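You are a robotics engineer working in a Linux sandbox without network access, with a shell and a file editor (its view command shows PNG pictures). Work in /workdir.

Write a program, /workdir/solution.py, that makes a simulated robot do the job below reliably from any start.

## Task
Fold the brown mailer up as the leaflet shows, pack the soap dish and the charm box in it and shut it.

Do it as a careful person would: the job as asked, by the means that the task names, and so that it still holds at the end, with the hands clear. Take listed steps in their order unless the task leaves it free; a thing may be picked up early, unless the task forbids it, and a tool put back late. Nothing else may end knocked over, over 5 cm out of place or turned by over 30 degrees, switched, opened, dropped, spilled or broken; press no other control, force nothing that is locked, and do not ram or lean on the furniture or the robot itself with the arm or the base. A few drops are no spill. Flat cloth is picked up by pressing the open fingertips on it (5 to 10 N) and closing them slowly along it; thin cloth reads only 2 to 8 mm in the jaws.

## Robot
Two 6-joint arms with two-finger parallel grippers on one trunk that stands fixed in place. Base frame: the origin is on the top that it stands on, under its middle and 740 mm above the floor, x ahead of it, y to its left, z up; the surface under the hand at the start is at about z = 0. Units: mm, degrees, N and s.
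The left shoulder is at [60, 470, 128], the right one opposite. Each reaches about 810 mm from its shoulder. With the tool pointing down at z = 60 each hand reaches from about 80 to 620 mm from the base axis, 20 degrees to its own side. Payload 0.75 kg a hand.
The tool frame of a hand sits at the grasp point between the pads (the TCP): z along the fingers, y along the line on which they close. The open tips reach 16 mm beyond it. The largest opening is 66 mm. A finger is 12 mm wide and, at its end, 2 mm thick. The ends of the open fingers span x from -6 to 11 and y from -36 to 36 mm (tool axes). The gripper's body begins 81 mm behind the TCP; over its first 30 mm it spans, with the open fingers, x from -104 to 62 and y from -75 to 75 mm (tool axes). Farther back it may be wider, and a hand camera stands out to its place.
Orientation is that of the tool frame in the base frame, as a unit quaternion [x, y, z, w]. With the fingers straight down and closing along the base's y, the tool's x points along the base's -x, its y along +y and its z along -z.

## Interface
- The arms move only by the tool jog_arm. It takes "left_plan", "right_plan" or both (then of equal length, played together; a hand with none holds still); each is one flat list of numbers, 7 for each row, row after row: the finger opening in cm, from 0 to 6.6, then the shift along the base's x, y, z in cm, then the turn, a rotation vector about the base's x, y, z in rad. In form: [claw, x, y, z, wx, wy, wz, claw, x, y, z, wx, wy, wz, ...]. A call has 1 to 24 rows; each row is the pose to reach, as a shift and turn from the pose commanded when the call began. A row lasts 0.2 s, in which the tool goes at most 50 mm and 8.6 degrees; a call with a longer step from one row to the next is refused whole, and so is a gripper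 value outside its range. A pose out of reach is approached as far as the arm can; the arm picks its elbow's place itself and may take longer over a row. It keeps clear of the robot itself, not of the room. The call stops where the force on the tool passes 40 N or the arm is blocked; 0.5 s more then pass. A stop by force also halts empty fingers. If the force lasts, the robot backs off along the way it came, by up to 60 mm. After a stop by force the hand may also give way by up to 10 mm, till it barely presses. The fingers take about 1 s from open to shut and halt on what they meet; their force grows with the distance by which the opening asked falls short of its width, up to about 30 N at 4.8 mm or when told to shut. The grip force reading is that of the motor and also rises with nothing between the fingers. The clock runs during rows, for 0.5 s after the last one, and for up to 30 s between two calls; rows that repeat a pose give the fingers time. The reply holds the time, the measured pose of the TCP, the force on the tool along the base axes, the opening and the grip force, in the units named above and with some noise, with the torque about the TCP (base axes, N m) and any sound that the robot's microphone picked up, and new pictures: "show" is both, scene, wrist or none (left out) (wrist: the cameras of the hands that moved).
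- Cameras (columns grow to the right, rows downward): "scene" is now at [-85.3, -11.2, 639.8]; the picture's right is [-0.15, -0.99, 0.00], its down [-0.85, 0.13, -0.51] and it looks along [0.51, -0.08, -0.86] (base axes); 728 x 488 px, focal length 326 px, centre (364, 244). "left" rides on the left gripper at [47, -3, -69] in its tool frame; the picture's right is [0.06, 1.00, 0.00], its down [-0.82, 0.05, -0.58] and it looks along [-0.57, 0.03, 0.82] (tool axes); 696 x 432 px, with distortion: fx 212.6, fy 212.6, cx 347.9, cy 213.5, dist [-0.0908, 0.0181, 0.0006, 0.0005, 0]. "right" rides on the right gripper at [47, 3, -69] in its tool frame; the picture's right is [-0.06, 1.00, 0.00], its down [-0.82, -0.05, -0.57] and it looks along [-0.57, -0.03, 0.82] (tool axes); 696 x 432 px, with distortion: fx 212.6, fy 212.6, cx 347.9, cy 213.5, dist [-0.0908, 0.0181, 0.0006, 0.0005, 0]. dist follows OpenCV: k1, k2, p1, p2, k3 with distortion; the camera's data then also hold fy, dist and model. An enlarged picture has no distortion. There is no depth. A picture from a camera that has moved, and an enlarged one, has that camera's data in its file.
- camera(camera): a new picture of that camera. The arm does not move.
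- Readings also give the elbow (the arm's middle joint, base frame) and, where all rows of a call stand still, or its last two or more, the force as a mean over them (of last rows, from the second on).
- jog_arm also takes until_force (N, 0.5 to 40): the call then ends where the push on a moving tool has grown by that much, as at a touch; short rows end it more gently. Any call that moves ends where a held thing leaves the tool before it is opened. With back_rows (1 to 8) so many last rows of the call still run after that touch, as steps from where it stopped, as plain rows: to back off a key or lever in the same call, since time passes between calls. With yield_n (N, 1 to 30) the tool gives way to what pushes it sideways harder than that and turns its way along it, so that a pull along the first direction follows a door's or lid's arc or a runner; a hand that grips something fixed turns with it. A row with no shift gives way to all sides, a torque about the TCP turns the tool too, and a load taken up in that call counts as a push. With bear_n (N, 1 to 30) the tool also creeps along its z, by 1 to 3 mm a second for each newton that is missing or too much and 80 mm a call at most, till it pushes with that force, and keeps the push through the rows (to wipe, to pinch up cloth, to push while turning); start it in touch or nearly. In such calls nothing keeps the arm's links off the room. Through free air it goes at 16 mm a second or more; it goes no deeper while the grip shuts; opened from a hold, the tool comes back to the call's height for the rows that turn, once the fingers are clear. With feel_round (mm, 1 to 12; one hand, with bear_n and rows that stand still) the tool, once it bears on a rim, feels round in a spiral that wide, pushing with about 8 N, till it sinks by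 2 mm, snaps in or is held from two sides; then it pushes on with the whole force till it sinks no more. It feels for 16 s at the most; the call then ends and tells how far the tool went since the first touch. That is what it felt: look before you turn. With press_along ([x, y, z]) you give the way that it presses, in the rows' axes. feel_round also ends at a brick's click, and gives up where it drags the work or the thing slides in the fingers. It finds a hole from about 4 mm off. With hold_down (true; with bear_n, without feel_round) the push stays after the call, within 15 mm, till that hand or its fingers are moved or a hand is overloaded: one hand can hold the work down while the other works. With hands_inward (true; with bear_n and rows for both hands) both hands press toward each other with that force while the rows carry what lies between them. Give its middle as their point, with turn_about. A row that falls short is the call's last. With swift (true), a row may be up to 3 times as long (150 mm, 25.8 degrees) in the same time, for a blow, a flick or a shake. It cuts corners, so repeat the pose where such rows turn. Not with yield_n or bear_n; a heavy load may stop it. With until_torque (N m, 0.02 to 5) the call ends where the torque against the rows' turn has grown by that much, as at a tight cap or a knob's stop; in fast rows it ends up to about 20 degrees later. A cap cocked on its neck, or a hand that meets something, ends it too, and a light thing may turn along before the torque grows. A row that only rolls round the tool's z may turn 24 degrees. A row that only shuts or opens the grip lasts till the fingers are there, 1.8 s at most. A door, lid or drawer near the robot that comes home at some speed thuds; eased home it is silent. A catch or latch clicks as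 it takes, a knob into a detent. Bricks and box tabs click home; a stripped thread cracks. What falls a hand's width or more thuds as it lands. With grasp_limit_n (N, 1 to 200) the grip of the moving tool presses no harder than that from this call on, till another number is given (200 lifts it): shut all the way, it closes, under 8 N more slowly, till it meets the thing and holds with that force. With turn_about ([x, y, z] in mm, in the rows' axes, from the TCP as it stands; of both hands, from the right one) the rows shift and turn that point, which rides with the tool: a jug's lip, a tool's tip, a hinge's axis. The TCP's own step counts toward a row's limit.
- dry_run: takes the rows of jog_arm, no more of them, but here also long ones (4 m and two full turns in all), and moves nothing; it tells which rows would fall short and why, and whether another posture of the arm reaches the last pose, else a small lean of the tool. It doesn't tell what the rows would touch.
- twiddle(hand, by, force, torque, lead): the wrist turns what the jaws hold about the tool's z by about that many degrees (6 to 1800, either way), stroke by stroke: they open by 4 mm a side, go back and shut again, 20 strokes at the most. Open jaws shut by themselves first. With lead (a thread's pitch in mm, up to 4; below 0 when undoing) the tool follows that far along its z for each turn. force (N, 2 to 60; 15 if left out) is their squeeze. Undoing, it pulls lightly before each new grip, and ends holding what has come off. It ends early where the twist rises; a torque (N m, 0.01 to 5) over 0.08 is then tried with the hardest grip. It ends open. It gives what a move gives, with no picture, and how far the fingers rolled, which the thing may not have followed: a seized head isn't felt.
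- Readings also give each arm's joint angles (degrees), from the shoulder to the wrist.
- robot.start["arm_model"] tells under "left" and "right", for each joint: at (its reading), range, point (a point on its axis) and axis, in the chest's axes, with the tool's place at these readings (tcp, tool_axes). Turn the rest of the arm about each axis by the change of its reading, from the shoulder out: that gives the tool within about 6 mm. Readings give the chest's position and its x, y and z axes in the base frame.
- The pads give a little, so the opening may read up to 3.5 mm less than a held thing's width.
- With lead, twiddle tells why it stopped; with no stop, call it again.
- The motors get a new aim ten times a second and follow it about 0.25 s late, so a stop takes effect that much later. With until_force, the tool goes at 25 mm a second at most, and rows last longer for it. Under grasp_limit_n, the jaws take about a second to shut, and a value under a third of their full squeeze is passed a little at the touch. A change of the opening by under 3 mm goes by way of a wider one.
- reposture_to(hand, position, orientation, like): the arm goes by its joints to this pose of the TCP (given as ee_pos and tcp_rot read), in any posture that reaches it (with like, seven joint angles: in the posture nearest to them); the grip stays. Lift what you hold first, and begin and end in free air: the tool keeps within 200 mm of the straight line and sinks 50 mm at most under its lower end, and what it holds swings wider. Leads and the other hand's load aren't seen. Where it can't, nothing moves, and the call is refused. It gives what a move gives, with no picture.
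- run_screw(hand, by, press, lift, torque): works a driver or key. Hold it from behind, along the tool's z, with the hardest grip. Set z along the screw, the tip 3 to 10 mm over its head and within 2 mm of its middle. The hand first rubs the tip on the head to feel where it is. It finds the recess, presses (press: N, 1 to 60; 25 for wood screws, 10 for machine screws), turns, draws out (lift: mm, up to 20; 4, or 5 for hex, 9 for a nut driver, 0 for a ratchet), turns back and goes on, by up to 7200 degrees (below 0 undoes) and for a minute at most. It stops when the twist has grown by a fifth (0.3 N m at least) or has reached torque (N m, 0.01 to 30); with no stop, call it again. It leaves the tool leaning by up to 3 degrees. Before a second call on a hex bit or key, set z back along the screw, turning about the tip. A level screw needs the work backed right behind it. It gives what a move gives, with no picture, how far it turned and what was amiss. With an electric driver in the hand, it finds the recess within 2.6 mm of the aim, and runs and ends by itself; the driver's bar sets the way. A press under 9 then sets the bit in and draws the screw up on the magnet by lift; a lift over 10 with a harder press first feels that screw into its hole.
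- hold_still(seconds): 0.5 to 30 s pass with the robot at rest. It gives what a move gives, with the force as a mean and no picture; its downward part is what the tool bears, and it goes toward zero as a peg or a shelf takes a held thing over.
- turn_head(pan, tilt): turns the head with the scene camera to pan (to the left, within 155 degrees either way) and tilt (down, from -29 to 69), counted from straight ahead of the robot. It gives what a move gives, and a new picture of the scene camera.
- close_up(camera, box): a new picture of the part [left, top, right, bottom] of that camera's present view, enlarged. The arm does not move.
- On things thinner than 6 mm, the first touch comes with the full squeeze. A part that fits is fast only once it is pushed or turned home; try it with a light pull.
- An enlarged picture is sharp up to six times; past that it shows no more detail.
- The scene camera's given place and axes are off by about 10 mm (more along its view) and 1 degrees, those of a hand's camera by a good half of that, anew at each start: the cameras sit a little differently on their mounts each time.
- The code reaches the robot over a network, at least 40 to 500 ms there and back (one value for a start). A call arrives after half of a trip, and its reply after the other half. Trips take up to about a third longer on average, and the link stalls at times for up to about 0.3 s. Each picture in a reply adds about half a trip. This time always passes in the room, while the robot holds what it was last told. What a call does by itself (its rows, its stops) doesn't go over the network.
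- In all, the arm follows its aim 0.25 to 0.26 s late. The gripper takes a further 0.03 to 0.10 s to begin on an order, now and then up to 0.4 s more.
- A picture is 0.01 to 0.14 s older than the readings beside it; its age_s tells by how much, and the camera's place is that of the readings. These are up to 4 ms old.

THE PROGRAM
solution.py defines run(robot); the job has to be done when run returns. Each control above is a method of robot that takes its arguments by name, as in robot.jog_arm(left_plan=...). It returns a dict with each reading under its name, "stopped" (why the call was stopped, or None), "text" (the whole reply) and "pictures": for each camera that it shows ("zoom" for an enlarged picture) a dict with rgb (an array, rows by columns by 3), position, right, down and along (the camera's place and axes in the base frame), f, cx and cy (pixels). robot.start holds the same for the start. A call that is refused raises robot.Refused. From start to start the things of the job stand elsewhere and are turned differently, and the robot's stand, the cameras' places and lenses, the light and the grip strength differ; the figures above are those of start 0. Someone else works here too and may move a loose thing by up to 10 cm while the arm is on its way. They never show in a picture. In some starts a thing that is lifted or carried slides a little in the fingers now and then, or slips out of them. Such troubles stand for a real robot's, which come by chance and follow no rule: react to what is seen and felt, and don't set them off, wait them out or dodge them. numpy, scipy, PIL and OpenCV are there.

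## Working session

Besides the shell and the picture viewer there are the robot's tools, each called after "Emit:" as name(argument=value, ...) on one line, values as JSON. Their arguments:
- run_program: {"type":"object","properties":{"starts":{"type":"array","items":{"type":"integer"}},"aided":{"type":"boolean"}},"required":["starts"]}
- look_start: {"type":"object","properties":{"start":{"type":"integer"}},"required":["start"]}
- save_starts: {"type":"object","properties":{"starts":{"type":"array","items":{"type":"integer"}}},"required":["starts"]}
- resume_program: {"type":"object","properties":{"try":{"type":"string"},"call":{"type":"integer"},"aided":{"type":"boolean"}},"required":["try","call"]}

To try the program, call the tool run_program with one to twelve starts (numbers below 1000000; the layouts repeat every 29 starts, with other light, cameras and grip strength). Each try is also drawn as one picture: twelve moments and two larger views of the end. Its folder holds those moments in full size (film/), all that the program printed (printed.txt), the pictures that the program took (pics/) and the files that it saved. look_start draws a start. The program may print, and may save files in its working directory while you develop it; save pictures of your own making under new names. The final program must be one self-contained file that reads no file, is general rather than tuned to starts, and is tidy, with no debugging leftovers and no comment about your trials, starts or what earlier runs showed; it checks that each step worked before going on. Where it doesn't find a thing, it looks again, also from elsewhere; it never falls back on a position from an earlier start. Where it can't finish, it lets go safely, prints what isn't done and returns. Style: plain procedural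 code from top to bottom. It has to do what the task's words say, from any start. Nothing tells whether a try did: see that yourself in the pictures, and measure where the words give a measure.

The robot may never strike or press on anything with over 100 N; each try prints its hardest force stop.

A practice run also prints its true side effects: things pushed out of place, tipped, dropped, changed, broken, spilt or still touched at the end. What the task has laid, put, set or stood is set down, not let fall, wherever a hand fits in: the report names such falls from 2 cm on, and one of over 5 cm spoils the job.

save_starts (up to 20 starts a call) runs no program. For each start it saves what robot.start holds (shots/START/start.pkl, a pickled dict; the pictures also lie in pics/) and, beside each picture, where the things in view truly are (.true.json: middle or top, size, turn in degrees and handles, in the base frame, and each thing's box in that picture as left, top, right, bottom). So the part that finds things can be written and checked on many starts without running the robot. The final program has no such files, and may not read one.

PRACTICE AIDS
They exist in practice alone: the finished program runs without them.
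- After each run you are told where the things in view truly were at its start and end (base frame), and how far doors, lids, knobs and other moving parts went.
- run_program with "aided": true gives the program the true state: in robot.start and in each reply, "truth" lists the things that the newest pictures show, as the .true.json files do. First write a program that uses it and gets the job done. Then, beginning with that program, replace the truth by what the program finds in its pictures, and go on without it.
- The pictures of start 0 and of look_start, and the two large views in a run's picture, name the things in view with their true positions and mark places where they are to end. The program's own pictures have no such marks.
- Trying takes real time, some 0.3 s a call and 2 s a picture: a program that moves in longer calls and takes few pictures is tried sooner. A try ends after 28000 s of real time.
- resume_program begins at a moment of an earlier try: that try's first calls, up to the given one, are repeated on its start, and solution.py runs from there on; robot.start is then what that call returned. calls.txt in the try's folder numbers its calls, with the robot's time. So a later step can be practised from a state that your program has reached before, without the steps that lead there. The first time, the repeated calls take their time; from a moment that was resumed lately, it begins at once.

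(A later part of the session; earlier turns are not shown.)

View /workdir/runs/099_start35/film.png

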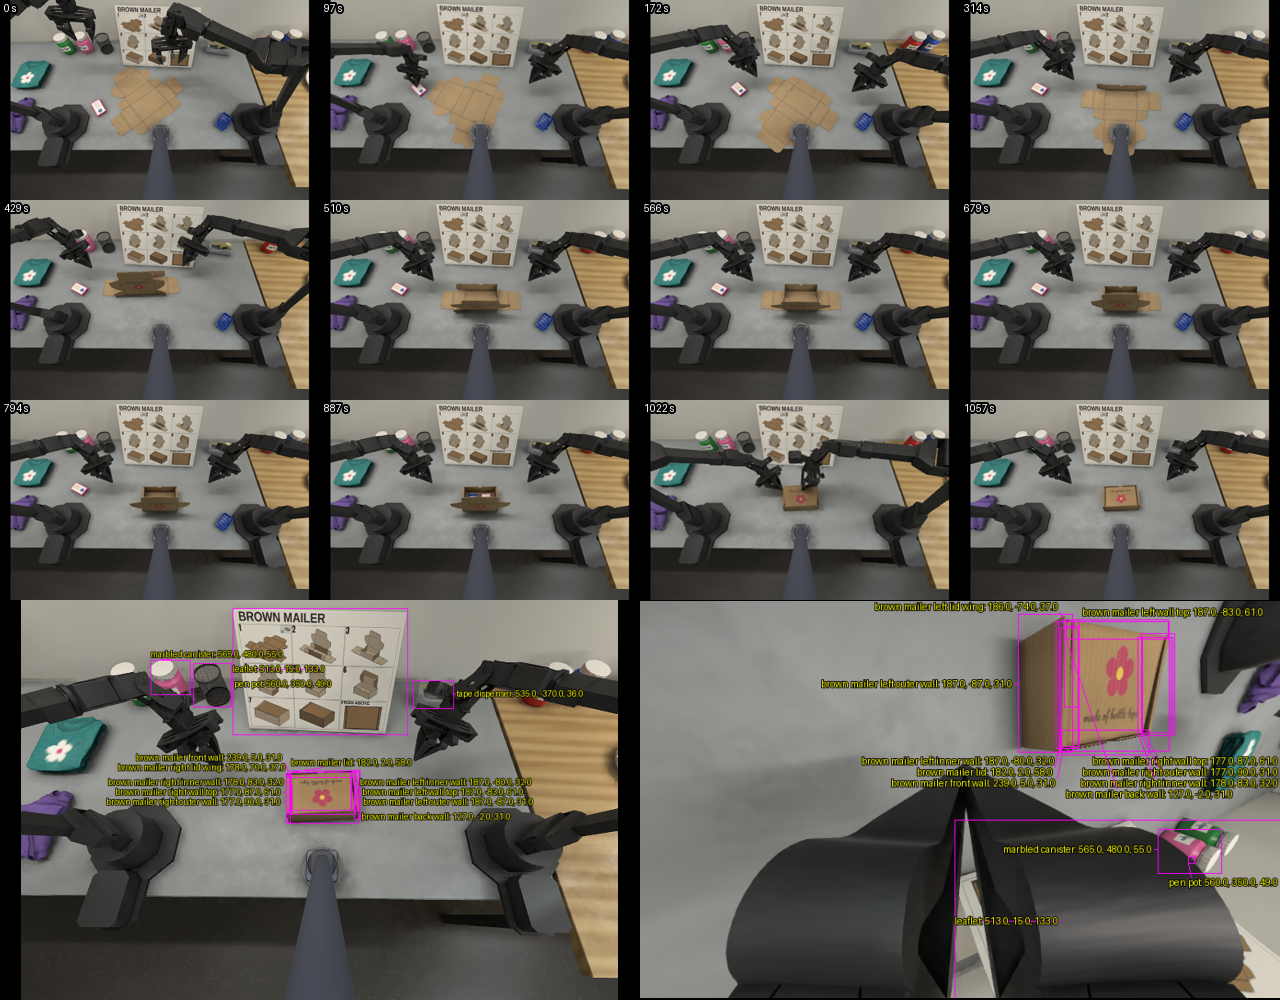

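```bash
cd /workdir && wc -l *.py && cat a_motion.py
```

```text
   279 a_motion.py
   129 b_vision.py
   179 c_find.py
   152 c_track.py
    27 c_wares.py
   528 d_fold.py
   159 d_pack.py
   149 d_shut.py
    17 d_zmain.py
    49 dev.py
    13 e.py
    51 fake.py
    21 fit1.py
    22 fit2.py
    24 fit3.py
    22 lib.py
   125 lib0.py
    14 m.py
    12 mk.py
    22 mkset.py
    21 rect0.py
  1701 solution.py
    21 t1.py
    12 t10.py
    14 t11.py
    12 t12.py
    22 t13.py
    18 t2.py
    36 t3.py
    14 t4.py
     6 t5.py
    11 t6.py
    14 t7.py
    19 t8.py
    17 t9.py
    31 tc.py
    12 tk.py
    19 tl.py
    13 top.py
    14 x_sag.py
  4021 total
import re

import numpy as np
import cv2
from scipy.ndimage import map_coordinates
from scipy.spatial import cKDTree
from scipy.spatial.transform import Rotation

HANDS = ('left', 'right')
SHOULDER = {'left': np.array([60., 470., 128.]), 'right': np.array([60., -470., 128.])}
STIFFNESS = np.array([43., 265., 227., 78., 37., 10.4])    # of the joints, N m/rad
WEIGHT = 9.5                                               # as much of a hand's weight as its motors leave uncarried
STICK = np.array([.26, .48, .45, .15, .15, .27])           # how far friction keeps the joints behind, degrees
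DOWN = np.diag([-1., 1., -1.])
UP = np.array([0., 0., 1.])
TIP = np.array([2.5, 0., 16.])                             # from the TCP to the middle of the fingertips
SPREAD = np.array([0., .515, 0.])                          # from there to a fingertip, for each mm of opening
S = {}                                                     # all that the program knows


class Trouble(Exception):
    """The job cannot go on."""


class Hitch(Exception):
    """A try at a step went wrong."""


# ---------------------------------------------------------------- arm model

def turn(x=0., y=0., z=0.):
    """Rotation matrix of a rotation vector in degrees."""
    return Rotation.from_rotvec(np.radians([x, y, z])).as_matrix()


def wrap(angle):
    return (angle + 180.) % 360. - 180.


def inverse(hand, p, R):
    """Joint angles that put the TCP at p, R."""
    w = p - 199.8 * R[:, 2] - SHOULDER[hand]
    r, d, upper = np.hypot(w[0], w[1]), np.linalg.norm(w), np.hypot(59.55, 300.)
    crank = np.arctan2(59.55, 300.)
    elbow = np.arccos(np.clip((d * d - upper ** 2 - 9e4) / (600. * upper), -1, 1)) + crank
    lift = np.arctan2(r, w[2]) - np.arccos(np.clip((upper ** 2 + d * d - 9e4) / (2 * upper * d), -1, 1)) - crank
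    q = np.degrees([np.arctan2(w[1], w[0]), lift, elbow])
    Q = (turn(z=q[0]) @ turn(y=q[1] + q[2])).T @ R
    wrist = [np.arctan2(Q[1, 2], Q[0, 2]), np.arccos(np.clip(Q[2, 2], -1, 1)), np.arctan2(Q[2, 1], -Q[2, 0])]
    return np.r_[q, np.degrees(wrist)]


def forward(hand, q):
    """Place and axes of the TCP, and the Jacobian there (m, rad)."""
    waist = turn(z=q[0])
    upper = waist @ turn(y=q[1])
    fore = upper @ turn(y=q[2])
    rolled = fore @ turn(z=q[3])
    R = rolled @ turn(y=q[4]) @ turn(z=q[5])
    shoulder = SHOULDER[hand]
    elbow = shoulder + upper @ [59.55, 0., 300.]
    wrist = elbow + 300. * fore[:, 2]
    p = wrist + 199.8 * R[:, 2]
    axes = np.array([waist[:, 2], waist[:, 1], waist[:, 1], fore[:, 2], rolled[:, 1], R[:, 2]])
    points = np.array([shoulder, shoulder, elbow, wrist, wrist, wrist])
    return p, R, np.vstack([np.cross(axes, p - points).T / 1000., axes.T])


def joints(hand):
    """Joint angles as the motors read them."""
    r = S['last']
    return inverse(hand, np.array(r[hand + '_ee_pos']), Rotation.from_quat(r[hand + '_tcp_rot']).as_matrix())


def true_pose(hand, q, errors):
    """Where the tool truly is. errors: of the six joints, of the shoulder's place, and of the camera's seat."""
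    p, R, _ = forward(hand, q + errors[:6])
    return p + errors[6:9], R


def reading(hand):
    return true_pose(hand, joints(hand), S[hand]['errors'])


def axes_of(aim):
    """Tool axes of an aim: rolled about the vertical, then swung away from it."""
    return turn(*aim['swing']) @ turn(z=aim['roll']) @ DOWN


def lever(aim):
    """From the TCP to the fingertip that the aim is about."""
    return axes_of(aim) @ (TIP + SPREAD * aim['finger'] * aim['grip'])


def swing_and_roll(R, guess):
    """The swing and the roll, nearest to a guess, that give these tool axes."""
    axis = np.cross([0., 0., -1.], R[:, 2])
    swing = np.degrees(axis / max(np.linalg.norm(axis), 1e-9) * np.arccos(np.clip(-R[2, 2], -1, 1)))
    flat = turn(*-swing) @ R @ DOWN
    return swing, guess + wrap(np.degrees(np.arctan2(flat[1, 0], flat[0, 0])) - guess)


def adopt(hand):
    """Take the measured pose as the aim."""
    (p, R), q, arm = reading(hand), joints(hand), S[hand]
    swing, roll = swing_and_roll(R, q[0] - q[5] - q[3] * np.cos(np.radians(q[4])))
    grip = arm['aim']['grip'] if 'aim' in arm else min(66., S['last'][hand + '_width'])
    arm.update(aim=dict(at=p + R @ TIP, swing=swing, roll=roll, grip=grip, finger=0, push=np.zeros(3), shut=0), q=q,
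               way=np.zeros(6))


def sag(hand, q):
    """How far the joints give way under the hand's weight."""
    _, R, J = forward(hand, q)
    return np.degrees(J.T @ np.r_[-UP, np.cross(.165 * R[:, 2], UP)] * WEIGHT / STIFFNESS) + S[hand]['bias']


def resync(hand):
    """After a stop, the robot holds the measured pose: reckon which command that takes."""
    q = joints(hand)
    S[hand].update(sent=forward(hand, q - sag(hand, q))[:2], anchored=False)


def anchor(hand):
    """In free air, make the pose that the robot holds exactly the one that the rows are counted from."""
    p, R = S[hand]['sent']
    try:
        S['last'] = S['robot'].reposture_to(hand=hand, position=p.tolist(), orientation=Rotation.from_matrix(R).as_quat().tolist(),
                                            like=S['last'][hand + '_joint angles'])
        S[hand]['anchored'] = True
    except S['robot'].Refused:
        print(f'The {hand} arm goes on by its readings.')


def joints_for(hand, aim):
    errors = S[hand]['errors']
    return inverse(hand, aim['at'] - lever(aim) - errors[6:9], axes_of(aim)) - errors[:6]


def command(hand, aim):
    """The pose to command so that the soft, sticky joints come to the aim and push as asked."""
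    arm, q = S[hand], joints_for(hand, aim)
    arm['way'] = np.clip(arm['way'] + wrap(q - arm['q']) / .15, -1, 1)
    arm['q'] = q
    torque = forward(hand, q)[2].T @ np.r_[aim['push'], np.cross(lever(aim) / 1000., aim['push'])]
    return forward(hand, q - sag(hand, q) + STICK * arm['way'] + np.degrees(torque / STIFFNESS))[:2]


def plan_of(hand, rows, lead_in):
    """Rows of (place, axes, opening) as the robot takes them, after so many rows that lead up to the first."""
    p0, R0 = S[hand]['sent']
    plan = np.array([[grip / 10, *(p - p0) / 10, *Rotation.from_matrix(R @ R0.T).as_rotvec()] for p, R, grip in rows])
    ahead = [plan[0] * ([1] + 6 * [(k + 1) / (lead_in + 1)]) for k in range(lead_in)]
    return np.vstack(ahead + [plan]).ravel().tolist()


def send(rows):
    """Play rows for both hands. A call that ends because something has slid out of the fingers is taken up again."""
    lead_in = slips = 0
    while rows['left']:
        count = 24 - lead_in
        reply = S['last'] = S['robot'].jog_arm(**{hand + '_plan': plan_of(hand, rows[hand][:count], lead_in) for hand in HANDS})
        S['clicks'] += reply['text'].count('click')
        if reply['stopped'] or 'short' in reply['text']:
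            extra(reply)
            slip = re.search(r'in row (\d+)[^\n]*left the tool', reply['text'])
            for hand in HANDS:
                resync(hand)
            if not slip or slips > 5:
                for hand in HANDS:
                    adopt(hand)
                if reply['stopped']:
                    raise Hitch('a hand was stopped')
                return
            count, lead_in, slips = max(int(slip[1]) - lead_in - 1, 0), 3, slips + 1
        else:
            lead_in = 0
            for hand in HANDS:
                S[hand]['sent'] = rows[hand][:count][-1][:2]
        rows = {hand: rows[hand][count:] for hand in HANDS}


def move(paths, step=30., wait=0):
    """Move along lists of aims, one list a hand, played side by side. step is in mm a row."""
    rows = {hand: [] for hand in HANDS}
    for k in range(max(len(path) for path in paths.values())):
        legs, count = {}, 1
        for hand in HANDS:
            old = dict(S[hand]['aim'])
            new = {**old, **(paths[hand][k] if k < len(paths.get(hand, ())) else {})}
            shift = lever({**old, 'finger': new['finger']}) - lever(old)
            old.update(at=old['at'] + shift, finger=new['finger'])
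            if k >= len(paths.get(hand, ())) or 'at' not in paths[hand][k]:
                new['at'] = old['at']
            angle = np.linalg.norm(new['swing'] - old['swing']) + abs(new['roll'] - old['roll'])
            count = max(count, np.linalg.norm(new['at'] - old['at']) / step, angle / 6.,
                        np.linalg.norm(new['push'] - old['push']) / 3., abs(new['grip'] - old['grip']) / 12.)
            legs[hand] = old, new
        count = int(np.ceil(count))
        for hand, (old, new) in legs.items():
            for i in range(1, count + 1):
                aim = {key: old[key] + (new[key] - old[key]) * i / count for key in new}
                rows[hand].append((*command(hand, aim), 0. if new['shut'] else aim['grip']))
            S[hand]['aim'] = new
    for hand in HANDS:
        rows[hand] += rows[hand][-1:] * wait
    send(rows)


def settle(*hands, within=1.2):
    """Bring hands that are in free air closer to their aims, by learning how their joints sag here."""
    for _ in range(2):
        off = [hand for hand in hands if np.linalg.norm(miss(hand)) > within]
        for hand in off:
            arm = S[hand]
            error = np.clip(wrap(joints(hand) - arm['q']), -1.5, 1.5)
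            arm['bias'] = arm['bias'] + error
            arm['way'] = np.where(abs(error) > .08, -np.sign(error), arm['way'])
        if off:
            move({hand: [{}] for hand in off}, wait=1)


def miss(hand):
    """From the aim to where the aimed fingertip is."""
    (p, R), now = reading(hand), S[hand]['aim']
    return p + R @ (TIP + SPREAD * now['finger'] * now['grip']) - now['at']


# ---------------------------------------------------------------- aims in the mailer's frame

def side(hand):
    """+1 for the hand on the mailer's +x side, -1 for the other."""
    return 1 if (turn(z=S['yaw'])[1, 0] > 0) == (hand == 'left') else -1


def side_axes(hand):
    """Columns: outward to this hand's side, toward the lid, up."""
    return turn(z=S['yaw']) * [side(hand), 1, 1]


def aim(hand, at=None, lean=None, mount=None, grip=None, finger=None, push=None, axes=None, shut=None):
    """An aim in the hand's side axes, from the middle of the mailer's floor.

    lean: degrees that the hand leans outward and toward the lid. mount: the way that the tool's -x points,
    0 inward, 90 to the lid, -90 to the front. finger: +1 or -1 to aim with the finger that lies toward the lid
    or the front at mount 0 (inward or outward at mount -90), 0 for the middle. push: the force to exert.
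    """
    M, out = side_axes(hand), {}
    handed = side(hand)
    if at is not None:
        out['at'] = S['centre'] + M @ at
    if lean is not None:
        out['swing'] = np.cross([0., 0., 1.], M @ [lean[0], lean[1], 0.])
    natural = -90. if hand == 'left' else 90.
    if axes is not None:
        z, x = -M @ axes[0], -M @ axes[1]
        out['swing'], out['roll'] = swing_and_roll(np.c_[x, np.cross(z, x), z], natural / 2)
    if mount is not None:
        out['roll'] = natural + wrap(S['yaw'] + 90. + 90. * handed - natural) - handed * mount
    if grip is not None:
        out['grip'] = float(grip)
    if finger is not None:
        out['finger'] = -handed * finger
    if push is not None:
        out['push'] = M @ push
    if shut is not None:
        out['shut'] = shut
    return out


def fingertip(hand):
    """Where the readings put the aimed fingertip, in the hand's side axes."""
    p, R = reading(hand)
    offset = TIP + SPREAD * S[hand]['aim']['finger'] * S['last'][hand + '_width']
    return side_axes(hand).T @ (p + R @ offset - S['centre'])


def force(hand):
    return side_axes(hand).T @ S['last'][hand + '_wrist_force']
```

```bash
cd /workdir && cat d_fold.py
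```

```text
# ---------------------------------------------------------------- folding

BENCH = np.array([235., 0., 90.])                          # where both hands reach all round the mailer
CLOSE_BENCH = np.array([180., 0., 90.])                    # the same on a deep table, where things may stand farther back
ROOM = 380.                                                # how far ahead such a table is taken to be free


def other(hand):
    return HANDS[1 - HANDS.index(hand)]


def polar(angle):
    return np.array([np.cos(np.radians(angle)), np.sin(np.radians(angle))])


def go(hand, *aims, **options):
    """Move one hand through aims, each given as the keywords of aim."""
    move({hand: [aim(hand, **one) for one in aims]}, **options)


def dwell(seconds):
    """Give a crease time to set."""
    S['last'] = S['robot'].hold_still(seconds=seconds)


def gripping(hand):
    """Whether the shut fingers have card between them."""
    return 1 < S['last'][hand + '_width'] < 6


def close_on_card(hand):
    go(hand, dict(grip=0, push=(0, 0, 0)), wait=3)
    st('grip')
    if not gripping(hand):
        raise Hitch('a flap could not be gripped')


def hold(hand, u, y, lean, mount=0, push=12., over=70.):
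    """Press the shut fingers on the card, to keep the mailer in its place."""
    go(hand, dict(at=(u, y, over), lean=lean, mount=mount, grip=0, finger=0), dict(at=(u, y, 14)), step=40)
    go(hand, dict(at=(u, y, 5)), dict(push=(0, 0, -push)), step=5)


def unhold(hand, by=(0, 0, 65)):
    at = fingertip(hand)
    go(hand, dict(push=(0, 0, 0)), dict(at=at + 15 * UP), dict(at=at + by))


def stroke(start, end, u, y):
    """Press a fingertip of each hand on the card, at (u, y) in a frame, and move that frame from one pose to another."""
    set_frame(start)
    move({hand: [aim(hand, (u + 32, y, 70), (25, 0), -90, 0, 0), aim(hand, (u, y, 13))] for hand in HANDS}, step=40)
    move({hand: [aim(hand, (u, y, 4.5), push=(0, 0, -5))] for hand in HANDS}, step=5)
    st('down')
    paths = {hand: [] for hand in HANDS}
    for pose in np.linspace(start, end, 5)[1:]:
        set_frame(pose)
        for hand in HANDS:
            there = aim(hand, (u, y, 4.5), (25, 0), -90)
            way = there['at'] - S[hand]['aim']['at']
            paths[hand].append({**there, 'push': 1.5 * way / max(np.linalg.norm(way), 3) - 5 * UP})
    move(paths, step=12)
    st('slid')
    move({hand: [aim(hand, push=(0, 0, 0)), aim(hand, (u + 12, y, 30)), aim(hand, (190, -20, 80))] for hand in HANDS})


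def slide(goal):
    """Drag the blank to a pose."""
    for _ in range(4):
        start = pose_now()
        change = np.r_[goal[:2] - start[:2], wrap(goal[2] - start[2])]
        if np.hypot(*change[:2]) < 7 and abs(change[2]) < 3:
            return
        stroke(start, start + change, 128, -8)
        locate()


def turning_pose(start):
    """The blank's pose after one more stroke toward a lid that points to the robot, within the room at hand."""
    change = np.clip(wrap(90 - start[2]), -55, 55) * (abs(start[1]) < 70)
    ahead = max((OUTLINE.data @ turn(z=start[2] + part * change)[0, :2]).max() for part in np.linspace(0, 1, 8))
    return np.array([min(ROOM - ahead, CLOSE_BENCH[0]), 0., start[2] + change])


def turn_round():
    """Turn the flat blank round if its lid points away from the robot."""
    for _ in range(8):
        start = pose_now()
        if abs(wrap(90 - start[2])) < 45:
            return
        goal = turning_pose(start)
        make_room(goal)
        half = (goal[2] - start[2]) / 2
        stroke(np.r_[start[:2] + 20 * polar(start[2] + 90), 90 - half], np.r_[goal[:2] + 20 * polar(goal[2] + 90), 90 + half], 95, 0)
        set_frame(np.r_[goal[:2], 90 + wrap(goal[2] - 90)])
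        locate()
    raise Trouble('the flat mailer could not be turned round')


def flap_at(hinge, out, mount, length):
    """A flat flap: a point of its hinge, the way out to its edge, and the way along the hinge that a hand faces."""
    return dict(root=np.r_[hinge, 2.], out=np.r_[out, 0.], mount=np.r_[mount, 0.], length=length)


def ray(flap, angle):
    return polar(angle) @ [flap['out'], UP]


def posture(flap, angle, skew):
    """The axes of a hand that lies in the flap's plane at this angle, skewed along the hinge."""
    c, s = polar(skew)
    return c * ray(flap, angle) + s * flap['mount'], c * flap['mount'] - s * ray(flap, angle)


def meet_edge(hand, flap, under):
    """Press a finger's pad on the edge of a flap that lies about flat. Gives the centre of the fingertip's arc.

    under: how far the finger can reach below the flap, where that juts out over the table's edge."""
    root, out, radius = flap['root'] - (.5 + under) * UP, flap['out'], flap['length']
    before, down = root + (radius + 7.5) * out, UP * (under == 0)
    axes, press = (posture(flap, 68, -20), 2.5) if under else (posture(flap, 80, 0), 7.)
    go(hand, dict(at=before + 50 * UP, axes=axes, grip=50, finger=-np.cross(flap['mount'], out)[2]), dict(at=before + 10 * down), step=40)
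    settle(hand)
    go(hand, dict(at=before, push=-4 * down), dict(at=before - 7 * out, push=-5 * down), dict(push=-press * out - 5 * down), step=4)
    st('edge')
    return root + np.clip((fingertip(hand) - root) @ out - radius, -4, 3) * out


def loosen(hand, flap):
    """Carry a flat flap's edge up on a finger's pad, so far that the flap will rest off the table."""
    for _ in range(5):
        root = meet_edge(hand, flap, 0)
        for angles in (0, 6, 12), (18, 24):
            go(hand, *[dict(at=root + flap['length'] * ray(flap, a), axes=posture(flap, 80 + .9 * a, 0),
                            push=.7 * ray(flap, a + 90) - 7 * ray(flap, a)) for a in angles], step=4)
            st(angles)
            held = (fingertip(hand) - root) @ ray(flap, angles[-1]) > flap['length'] - 9
            if not held:
                break
        if held:
            dwell(6)
        go(hand, dict(push=(0, 0, 0)), dict(at=root + (flap['length'] + 12) * flap['out'] + 35 * UP))
        st('loosened', 1)
        if held:
            return
    raise Hitch('the edge of a flap kept slipping off the finger')


def pry(hand, flap, under):
    """Get a finger under a flap's edge and carry the edge up along its arc."""
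    root = meet_edge(hand, flap, under)
    go(hand, *[dict(at=root + (flap['length'] + .5) * ray(flap, a), push=.5 * ray(flap, a + 90) - (2.5 + a / 28) * ray(flap, a))
               for a in np.linspace(0, 38, 5)], step=4)
    st('arc')


def take_edge(hand, flap, angle, skew):
    """Grip a flap that stands up at this angle."""
    axes = posture(flap, np.clip(angle, 55, 105), skew)
    go(hand, dict(at=flap['root'] + flap['length'] * ray(flap, angle) + 45 * axes[0], axes=axes, grip=40, finger=0), step=40)
    go(hand, dict(at=flap['root'] + (flap['length'] + 8) * ray(flap, angle)), step=20)
    settle(hand)
    go(hand, dict(at=flap['root'] + (flap['length'] - 24) * ray(flap, angle)), step=12)
    close_on_card(hand)


def slip_under(hand, flap):
    """Slide a finger just over the table, under a flap that is off it."""
    edge, out = flap['root'] + flap['length'] * flap['out'] + 2.5 * UP, flap['out']
    go(hand, dict(at=edge + 16 * out + 50 * UP, axes=posture(flap, 52, 10), grip=60, finger=-np.cross(flap['mount'], out)[2]),
       dict(at=edge + 14 * out + 22 * UP))
    go(hand, dict(at=edge + 14 * out + 6 * UP), step=6)
    settle(hand)
    go(hand, dict(at=edge + 7 * out), dict(at=edge - 8 * out + .5 * UP), step=5, wait=1)
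    st('under')
    if (fingertip(hand) - edge) @ out > -3:
        raise Hitch('a finger did not get under a flap')
    go(hand, dict(at=edge - 13 * out + .5 * UP))


def tip_up(hand, flap, pivot, pitch, roll):
    """Get a finger under a flat flap while the other hand tips the mailer up, about a pivot, by its front wall."""
    helper, wall, R = other(hand), flap_at((35, -56.5), (0, -1), (-1, 0), 59.5), turn(y=roll) @ turn(x=-pitch)
    take_edge(helper, wall, S['angles']['front'], -20)
    at, axes = wall['root'] + 35.5 * ray(wall, 90), np.array(posture(wall, 90, -20))
    go(helper, dict(at=pivot + R @ (at - pivot), axes=axes @ R.T), step=6)
    st('tipped')
    slip_under(hand, flap)
    go(helper, dict(at=at, axes=axes, push=-2 * UP), step=6, wait=1)
    go(helper, dict(grip=30, push=(0, 0, 0)), dict(at=at + 55 * UP), step=15)
    st('set down')


def fetch(slack=1.):
    """Draw the mailer back to the bench by its front wall, if it has strayed."""
    start, bench, wall = pose_now(), S['bench'], flap_at((35, -56.5), (0, -1), (-1, 0), 59.5)
    if np.hypot(*(bench - start)[:2]) < 22 * slack and abs(bench[2] - start[2]) < 7 * slack:
        return
    hand, path = hand_for(S['centre'] + turn(z=S['yaw']) @ (0, -56.5, 0)), []
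    at, axes = wall['root'] + 35.5 * ray(wall, S['angles']['front']), posture(wall, S['angles']['front'], -20)
    take_edge(hand, wall, S['angles']['front'], -20)
    for part in (.25, .5, .75, 1.):
        set_frame(start + part * (bench - start))
        path.append(aim(hand, at, axes=axes))
    move({hand: path}, step=10, wait=1)
    go(hand, dict(grip=30), dict(at=at + 55 * UP), step=15)
    st('fetched')
    locate()


def scoop(hand, flap):
    """Lift a flap with the finger that is under it, and grip it at about 52 degrees."""
    go(hand, *[dict(at=flap['root'] + flap['length'] * ray(flap, a) - under * ray(flap, 52), push=-flap['out'], grip=grip)
               for a, under, grip in ((22, 12, 48), (34, 16, 38), (43, 21, 30), (50, 26, 30))], step=5)
    st('scooped')
    close_on_card(hand)


def press_crease(hand, end, following):
    """Press a wall that the other hand holds bent over, so hard that it will rest nearly upright.

    end: +1 for the back wall, -1 for the front one. following: the other hand's aim meanwhile."""
    wall = flap_at((62, end * 56.5), (0, end), (-1, 0), 59.)

    def on(angle):
        return wall['root'] + 48 * ray(wall, angle) + 2 * ray(wall, angle - 90)
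    go(hand, dict(at=on(132) + (70, 10 * end, 60), lean=(22, 14 * (end > 0)), mount=0, grip=0, finger=0),
       dict(at=on(132) + 20 * UP), dict(at=on(137)), step=25)
    move({hand: [aim(hand, on(148), push=17 * ray(wall, 260))], other(hand): [aim(other(hand), **following)]}, step=3)
    st('pressed', 1)
    dwell(8)
    st('dwelt', 1)
    S['angles'].update({('back ear' if end > 0 else 'front ear', s): -13. for s in (1, -1)})
    go(hand, dict(push=(0, 0, 0)), dict(at=on(130) + 20 * UP), dict(at=(200, end * 60, 110)))


def take_front_wall(hand, under):
    """Pry the flat front wall up by its edge, and grip it."""
    helper, wall = other(hand), flap_at((48, -56.5), (0, -1), (-1, 0), 59.5)
    if under:
        hold(helper, 30, -15, (18, 24), push=18)
    else:
        hold(helper, -42, 14, (40, 19), push=20)
        go(helper, dict(push=(0, -3, -20)))
        loosen(hand, wall)
    pry(hand, wall, under)
    go(hand, *[dict(at=wall['root'] + 59.5 * ray(wall, a) - deep * ray(wall, 78) + 2 * ray(wall, -8), push=1.5 * ray(wall, a + 90),
                    axes=posture(wall, 78, -12), grip=36) for a, deep in ((52, 14), (66, 20), (78, 25))], step=6)
    st('stood')
    close_on_card(hand)
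    unhold(helper, (30, 10, 30))
    go(helper, dict(at=(170, 15, 105), lean=(18, 24)))


def bend_front_wall(hand):
    helper, wall = other(hand), flap_at((48, -56.5), (0, -1), (-1, 0), 59.5)

    def swung(angle, down):
        return dict(at=wall['root'] + 34 * ray(wall, angle), axes=posture(wall, min(angle, 142), -12), finger=0, push=-down * UP)
    go(hand, *[swung(angle, 3) for angle in (95, 110, 125, 137)], step=8)
    st('over')
    if not gripping(hand):
        raise Hitch('the front wall slipped out')
    press_crease(helper, -1, swung(147, 3))
    go(hand, *[swung(angle, 2) for angle in (135, 120, 105, 92)], dict(grip=36, push=(0, 0, 0)), step=8)
    st('open')


def raise_front_wall(hand, pose, under):
    if S['angles']['front'] > 35:
        take_edge(hand, flap_at((48, -56.5), (0, -1), (-1, 0), 59.5), S['angles']['front'], -12)
    else:
        slide(pose)
        take_front_wall(hand, under)
    mark('front gripped')
    bend_front_wall(hand)
    go(hand, dict(at=(48, -58, 90)))


def wing_aim(wall, wing, pivot, along=66., out=24.):
    """The aim of a hand that holds the wing, with the lid in line with the back wall."""
    r, n = np.r_[0., polar(wall + 2)], np.r_[0., polar(wall + 92)]
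    w = polar(wing) @ [(1., 0., 0.), n]
    c, s = polar(pivot)
    up_hand = c * w + s * r
    at = np.r_[76.4, (56.5, 2.) + 59 * polar(wall)] + along * r + (out + 6) * w - 6 * up_hand
    return dict(at=at, axes=(up_hand, s * w - c * r))


def take_wing(hand, pose):
    """Grip a wing of the flat lid."""
    helper, wing = other(hand), flap_at((76.4, 181), (1, 0), (0, -1), 50.6)
    slide(pose)
    if S['angles']['wing', side(hand)] > 12:
        hold(helper, 25, 170, (25, -10), push=14, over=100)
        slip_under(hand, wing)
    else:
        tip_up(hand, wing, np.array([62., 277., 0.]), 7, 2.5)
        hold(helper, 25, 170, (25, -10), push=14, over=100)
    scoop(hand, wing)
    unhold(helper, (0, 0, 80))


def raise_back_wall(hand, pose):
    """Take the lid by a wing and swing it, with the back wall, so far over that the wall stays up."""
    helper, back, bent = other(hand), S['angles']['back'], S['angles']['wing', side(hand)]
    if back < 25:
        take_wing(hand, pose)
    hold(helper, 70, -5, (45, 0), -90, 14, 80)
    if back >= 25:
        go(hand, dict(**wing_aim(back, bent, 55, along=110, out=90), grip=50, finger=0), wing_aim(back, bent, 55, along=90, out=55))
        settle(hand)
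        go(hand, wing_aim(back, bent, 55), step=12)
        close_on_card(hand)
    mark('gripped')

    def swung(wall, wing, pivot, down):
        return dict(**wing_aim(wall, wing, pivot), finger=0,
                    push=(40 + 1.2 * wall) / 125 * np.r_[0, polar(wall + 90)] - down * np.r_[0, polar(wall)])
    steps = (15, 50, 8, 0), (35, 45, 25, 0), (60, 36, 42, 0), (80, 25, 50, 2), (97, 15, 55, 8)
    go(hand, *[swung(*step) for step in steps if step[0] > min(back, 90)], step=12)
    st('swung')
    unhold(helper, (90, 0, 70))
    go(hand, dict(**wing_aim(115, 0, 60), push=-5 * UP), dict(**wing_aim(135, -20, 60), push=-3 * UP), step=12)
    st('over')
    if not gripping(hand):
        raise Hitch('the wing slipped out')
    press_crease(helper, 1, dict(**wing_aim(146, -28, 60), push=-2 * UP))
    go(hand, *[wing_aim(wall, wing, 60) for wall, wing in ((130, -22), (115, -14), (100, -8))], step=12)
    st('back')
    go(hand, dict(grip=30, push=(0, 0, 0)), wait=2)
    go(hand, wing_aim(95, -8, 55, along=100, out=80))
    st('free')
    go(hand, dict(at=(220, 40, 170)))


def sweep_ear(hand, end, leans):
    """Push an ear round with the fingertips, low down, so far that it springs back to a right angle.

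    end: +1 for the back ear, -1 for the front one. leans: of the hand, at each 30 degrees."""
    def behind(angle, z, gap):
        u, y = 42 * polar(angle) + gap * polar(angle - 90)
        return 85 + u, end * (58.5 - y), z
    go(hand, dict(at=(200, end * 60, 80), lean=(leans[0][0], -20), mount=-90, grip=0, finger=0), dict(at=(170, end * 110, 45), lean=leans[0]),
       dict(at=(122, end * 112, 12)), step=30)
    settle(hand)
    go(hand, dict(at=behind(-15, 11, 14)), step=12)
    for angle, z, lean in zip((10, 30, 60, 90, 120, 149), (11, 14, 19, 20, 20, 17), leans):
        go(hand, dict(at=behind(angle, z, 4), lean=lean), step=10)
    dwell(6)
    st('dwelt', 1)
    go(hand, dict(at=behind(120, 20, 4), lean=leans[4]), dict(at=behind(90, 20, 8), lean=leans[3]), dict(at=(130, end * 5, 45), lean=(35, -10)), step=15)
    st('ear', 1)


def fold_ears(hand):
    helper = other(hand)
    make_room(S['bench'])
    fetch()
    hold(helper, 112, 0, (25, 0), -90, 20)
    if S['angles']['back ear', side(hand)] < 60:
        sweep_ear(hand, 1, ((52, -3), (52, -3), (46, -12), (33, -25), (20, -28), (10, -30)))
    if S['angles']['front ear', side(hand)] < 60:
        sweep_ear(hand, -1, ((25, -20), (25, -18), (28, -10), (28, 0), (28, 0), (25, 10)))
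    unhold(helper, (60, -10, 70))


def square_walls(hand):
    """Push the front wall, and the lid with the back wall, upright again."""
    go(hand, dict(at=(170, -90, 130), lean=(25, -12), mount=-90, grip=0, finger=0), dict(at=(68, -112, 90)), dict(at=(68, -105, 46)),
       dict(at=(68, -70, 46)))
    go(hand, dict(at=(68, -54, 46)), step=5, wait=1)
    st('front', 1)
    go(hand, dict(at=(68, -90, 60)), dict(at=(170, -80, 150), lean=(25, 0)), dict(at=(200, 60, 200)), dict(at=(190, 135, 210)),
       dict(at=(55, 130, 197), lean=(20, 10)), step=40)
    go(hand, dict(at=(55, 100, 200)), dict(at=(55, 44, 200)), step=12, wait=1)
    st('back', 1)
    go(hand, dict(at=(55, 80, 240)), dict(at=(220, 60, 240), lean=(20, 0)), step=40)


def on_side_flap(wall, roll, along):
    """The point that far along the inner wall, with the outer wall and both top creases bent by these angles."""
    u, z = (88.3, 2.) + 59 * polar(wall) + 6.9 * polar(wall + roll) + along * polar(wall + 2 * roll)
    return np.array([u, -14., z])


def raise_side_wall(hand):
    flap = flap_at((152.5, -10), (1, 0), (0, -1), 59.)
    if S['angles']['inner', side(hand)] > 12:
        hold(other(hand), 22, -20, (20, 0), -90, 20, 95)
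        slip_under(hand, flap)
    else:
        tip_up(hand, flap, np.array([212., 58., 0.]), 8.5, 2)
        hold(other(hand), 22, -20, (20, 0), -90, 20, 95)
    scoop(hand, flap)
    go(hand, *[dict(at=on_side_flap(wall, (slope - wall) / 2, 29), axes=posture(flap, slope, 8), finger=0)
               for wall, slope in ((20, 58), (45, 68), (70, 80), (88, 90))], step=10)
    st('up', 1)
    dwell(3)
    go(hand, dict(at=on_side_flap(60, 8, 27), axes=posture(flap, 76, 8)), dict(grip=40), dict(at=(150, -16, 135)))
    st('free', 1)


def roll_side_wall(hand):
    """Roll the raised flap over the ears with one finger, till the fingers have the double wall between them."""
    def rolled(wall, roll, lean, grip):
        return dict(at=on_side_flap(wall, roll, 36) + np.insert(2 * polar(wall + 2 * roll - 90), 1, 0), lean=(lean, -14), grip=grip)
    go(hand, dict(at=(212, -14, 125), lean=(27, -14), mount=-90, grip=60, finger=1))
    if S['angles']['top', side(hand)] < 30:
        go(hand, dict(at=(205, -14, 72)))
        go(hand, *[rolled(wall, roll, 27, 60) for wall, roll in ((44, 5), (58, 11), (82, 12), (88, 22), (89, 34))], step=10)
    else:
        go(hand, dict(at=(115, -14, 105), lean=(32, -14), grip=54))
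        go(hand, *[dict(at=(u, -14, z)) for u, z in ((104, 80), (76, 74), (46, 72))], step=10)
    go(hand, rolled(89, 45, 25, 54), rolled(89, 55, 20, 49), step=10)
    S['angles'].update({('top', side(hand)): 57., ('inner', side(hand)): 35.})
    st('rolled', 1)
    unhold(other(hand), (0, 0, 80))
    go(other(hand), dict(at=(200, 0, 110)))
    go(hand, rolled(89, 65, 14, 40), dict(at=(54, -11, 27), lean=(4, -14)), dict(at=(61, -7, 16), lean=(-8, -14), grip=32), step=6)
    st('deep', 1)
    mark('deep')


def seat_side_wall(hand):
    """Squeeze the double wall and draw it down till its tabs click into the slots."""
    def squeeze(grip, z, down=0):
        go(hand, dict(at=(90.5, -6, z), lean=(-8, -14), finger=-1, grip=grip, push=(0, 0, -down)), step=3, wait=1)

    for _ in range(6):
        for grip in (24, 17, 9, 12):
            squeeze(grip, 21)
        st('squeezed', 1)
        squeeze(12, 13, 5)
        st(('seated', S['clicks']), 1)
        if S['clicks']:
            S['angles'].update({('top', side(hand)): 85., ('inner', side(hand)): 95.})
            go(hand, dict(at=(96, -6, 20), grip=24, push=(0, 0, 0)), dict(at=(96, -18, 85), lean=(0, -14)), step=15)
            return
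    raise Hitch('the tabs did not click home')


def press_rim(hand):
    """Press the top of a side wall level, so that its tabs are fully home."""
    go(hand, dict(at=(83, -22, 85), lean=(3, -15), mount=0, grip=0, finger=0))
    go(hand, dict(at=(83, -22, 68)), step=10)
    go(hand, dict(at=(83, -22, 62), push=(0, 0, -3)), dict(push=(0, 0, -18)), step=4)
    st('rim', 1)
    dwell(3)
    st('rim', 1)
    unhold(hand, (30, -10, 40))


def fold_side_wall(hand):
    make_room(S['bench'])
    fetch()
    if S['angles']['outer', side(hand)] < 25:
        raise_side_wall(hand)
    else:
        hold(other(hand), 22, -20, (20, 0), -90, 20, 95)
    mark('side up')
    square_walls(hand)
    roll_side_wall(hand)
    seat_side_wall(hand)
    press_rim(hand)


def let_go():
    """Open both hands and lift them clear."""
    move({hand: [dict(push=np.zeros(3), grip=min(max(S['last'][hand + '_width'], 10.) + 12, 66.), shut=0)] for hand in HANDS}, wait=3)
    move({hand: [dict(at=S[hand]['aim']['at'] - 35 * axes_of(S[hand]['aim'])[:, 2] + 35 * UP)] for hand in HANDS}, step=12)


def attempt(step, *arguments):
    """Try a step. If it goes wrong, let go and give False."""
    try:
        step(*arguments)
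    except Hitch as hitch:
        note('HITCH', step.__name__, hitch)
        let_go()
        return False
    return True


def fold(what, hoped, slack, step, *arguments):
    """Repeat a step till it goes smoothly and some creases are seen at the angles hoped for, less the slack."""
    for _ in range(5):
        smooth = attempt(step, *arguments)
        locate(hoped)
        mark(what)
        if smooth and all(S['angles'][name] > angle - slack for name, angle in hoped.items()):
            return
    raise Trouble(f'it was not possible to {what}')


def bring_to_bench():
    make_room(S['bench'])
    slide(S['bench'])


def work_places():
    """Where to raise the front wall and how far a finger can get under it there, and where to raise the back wall.

    The front wall is best raised over the table's far edge, and the lid has to rise clear of the camera's post."""
    edge, aside = table_edge(), 118. * (1 if S['centre'][1] >= 0 else -1)
    note('edge', edge)
    S['bench'] = BENCH if edge < 430 else CLOSE_BENCH
    if edge >= 430:
        return CLOSE_BENCH, 0, np.array([265., aside, 90.])
    if edge > 352:
        return np.array([edge - 47, 0., 90.]), 7, np.array([max(edge - 47, 324.), 0., 90.])
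    return np.array([edge - 47, aside, 90.]), 7, np.array([edge - 47, aside, 90.])


def fold_mailer():
    stand_clear()
    front, under, back = work_places()
    hand = hand_for(back + [0, 1, 0])
    fold('turn the mailer round', {}, 0, turn_round)
    fold('clear the way', {}, 0, make_room, front, back, S['bench'])
    fold('raise the front wall', {'front': 88}, 8, raise_front_wall, hand, front, under)
    fold('raise the back wall', {'back': 88, ('wing', side(hand)): -10}, 10, raise_back_wall, hand, back)
    fold('slide the mailer within reach', {}, 0, bring_to_bench)
    for hand in 'right', 'left':
        fold('fold the ears in', {('back ear', side(hand)): 90, ('front ear', side(hand)): 90}, 28, fold_ears, hand)
    for hand in HANDS:
        S['clicks'] = 0
        fold('fold a side wall', {('outer', side(hand)): 90}, 12, fold_side_wall, hand)
```

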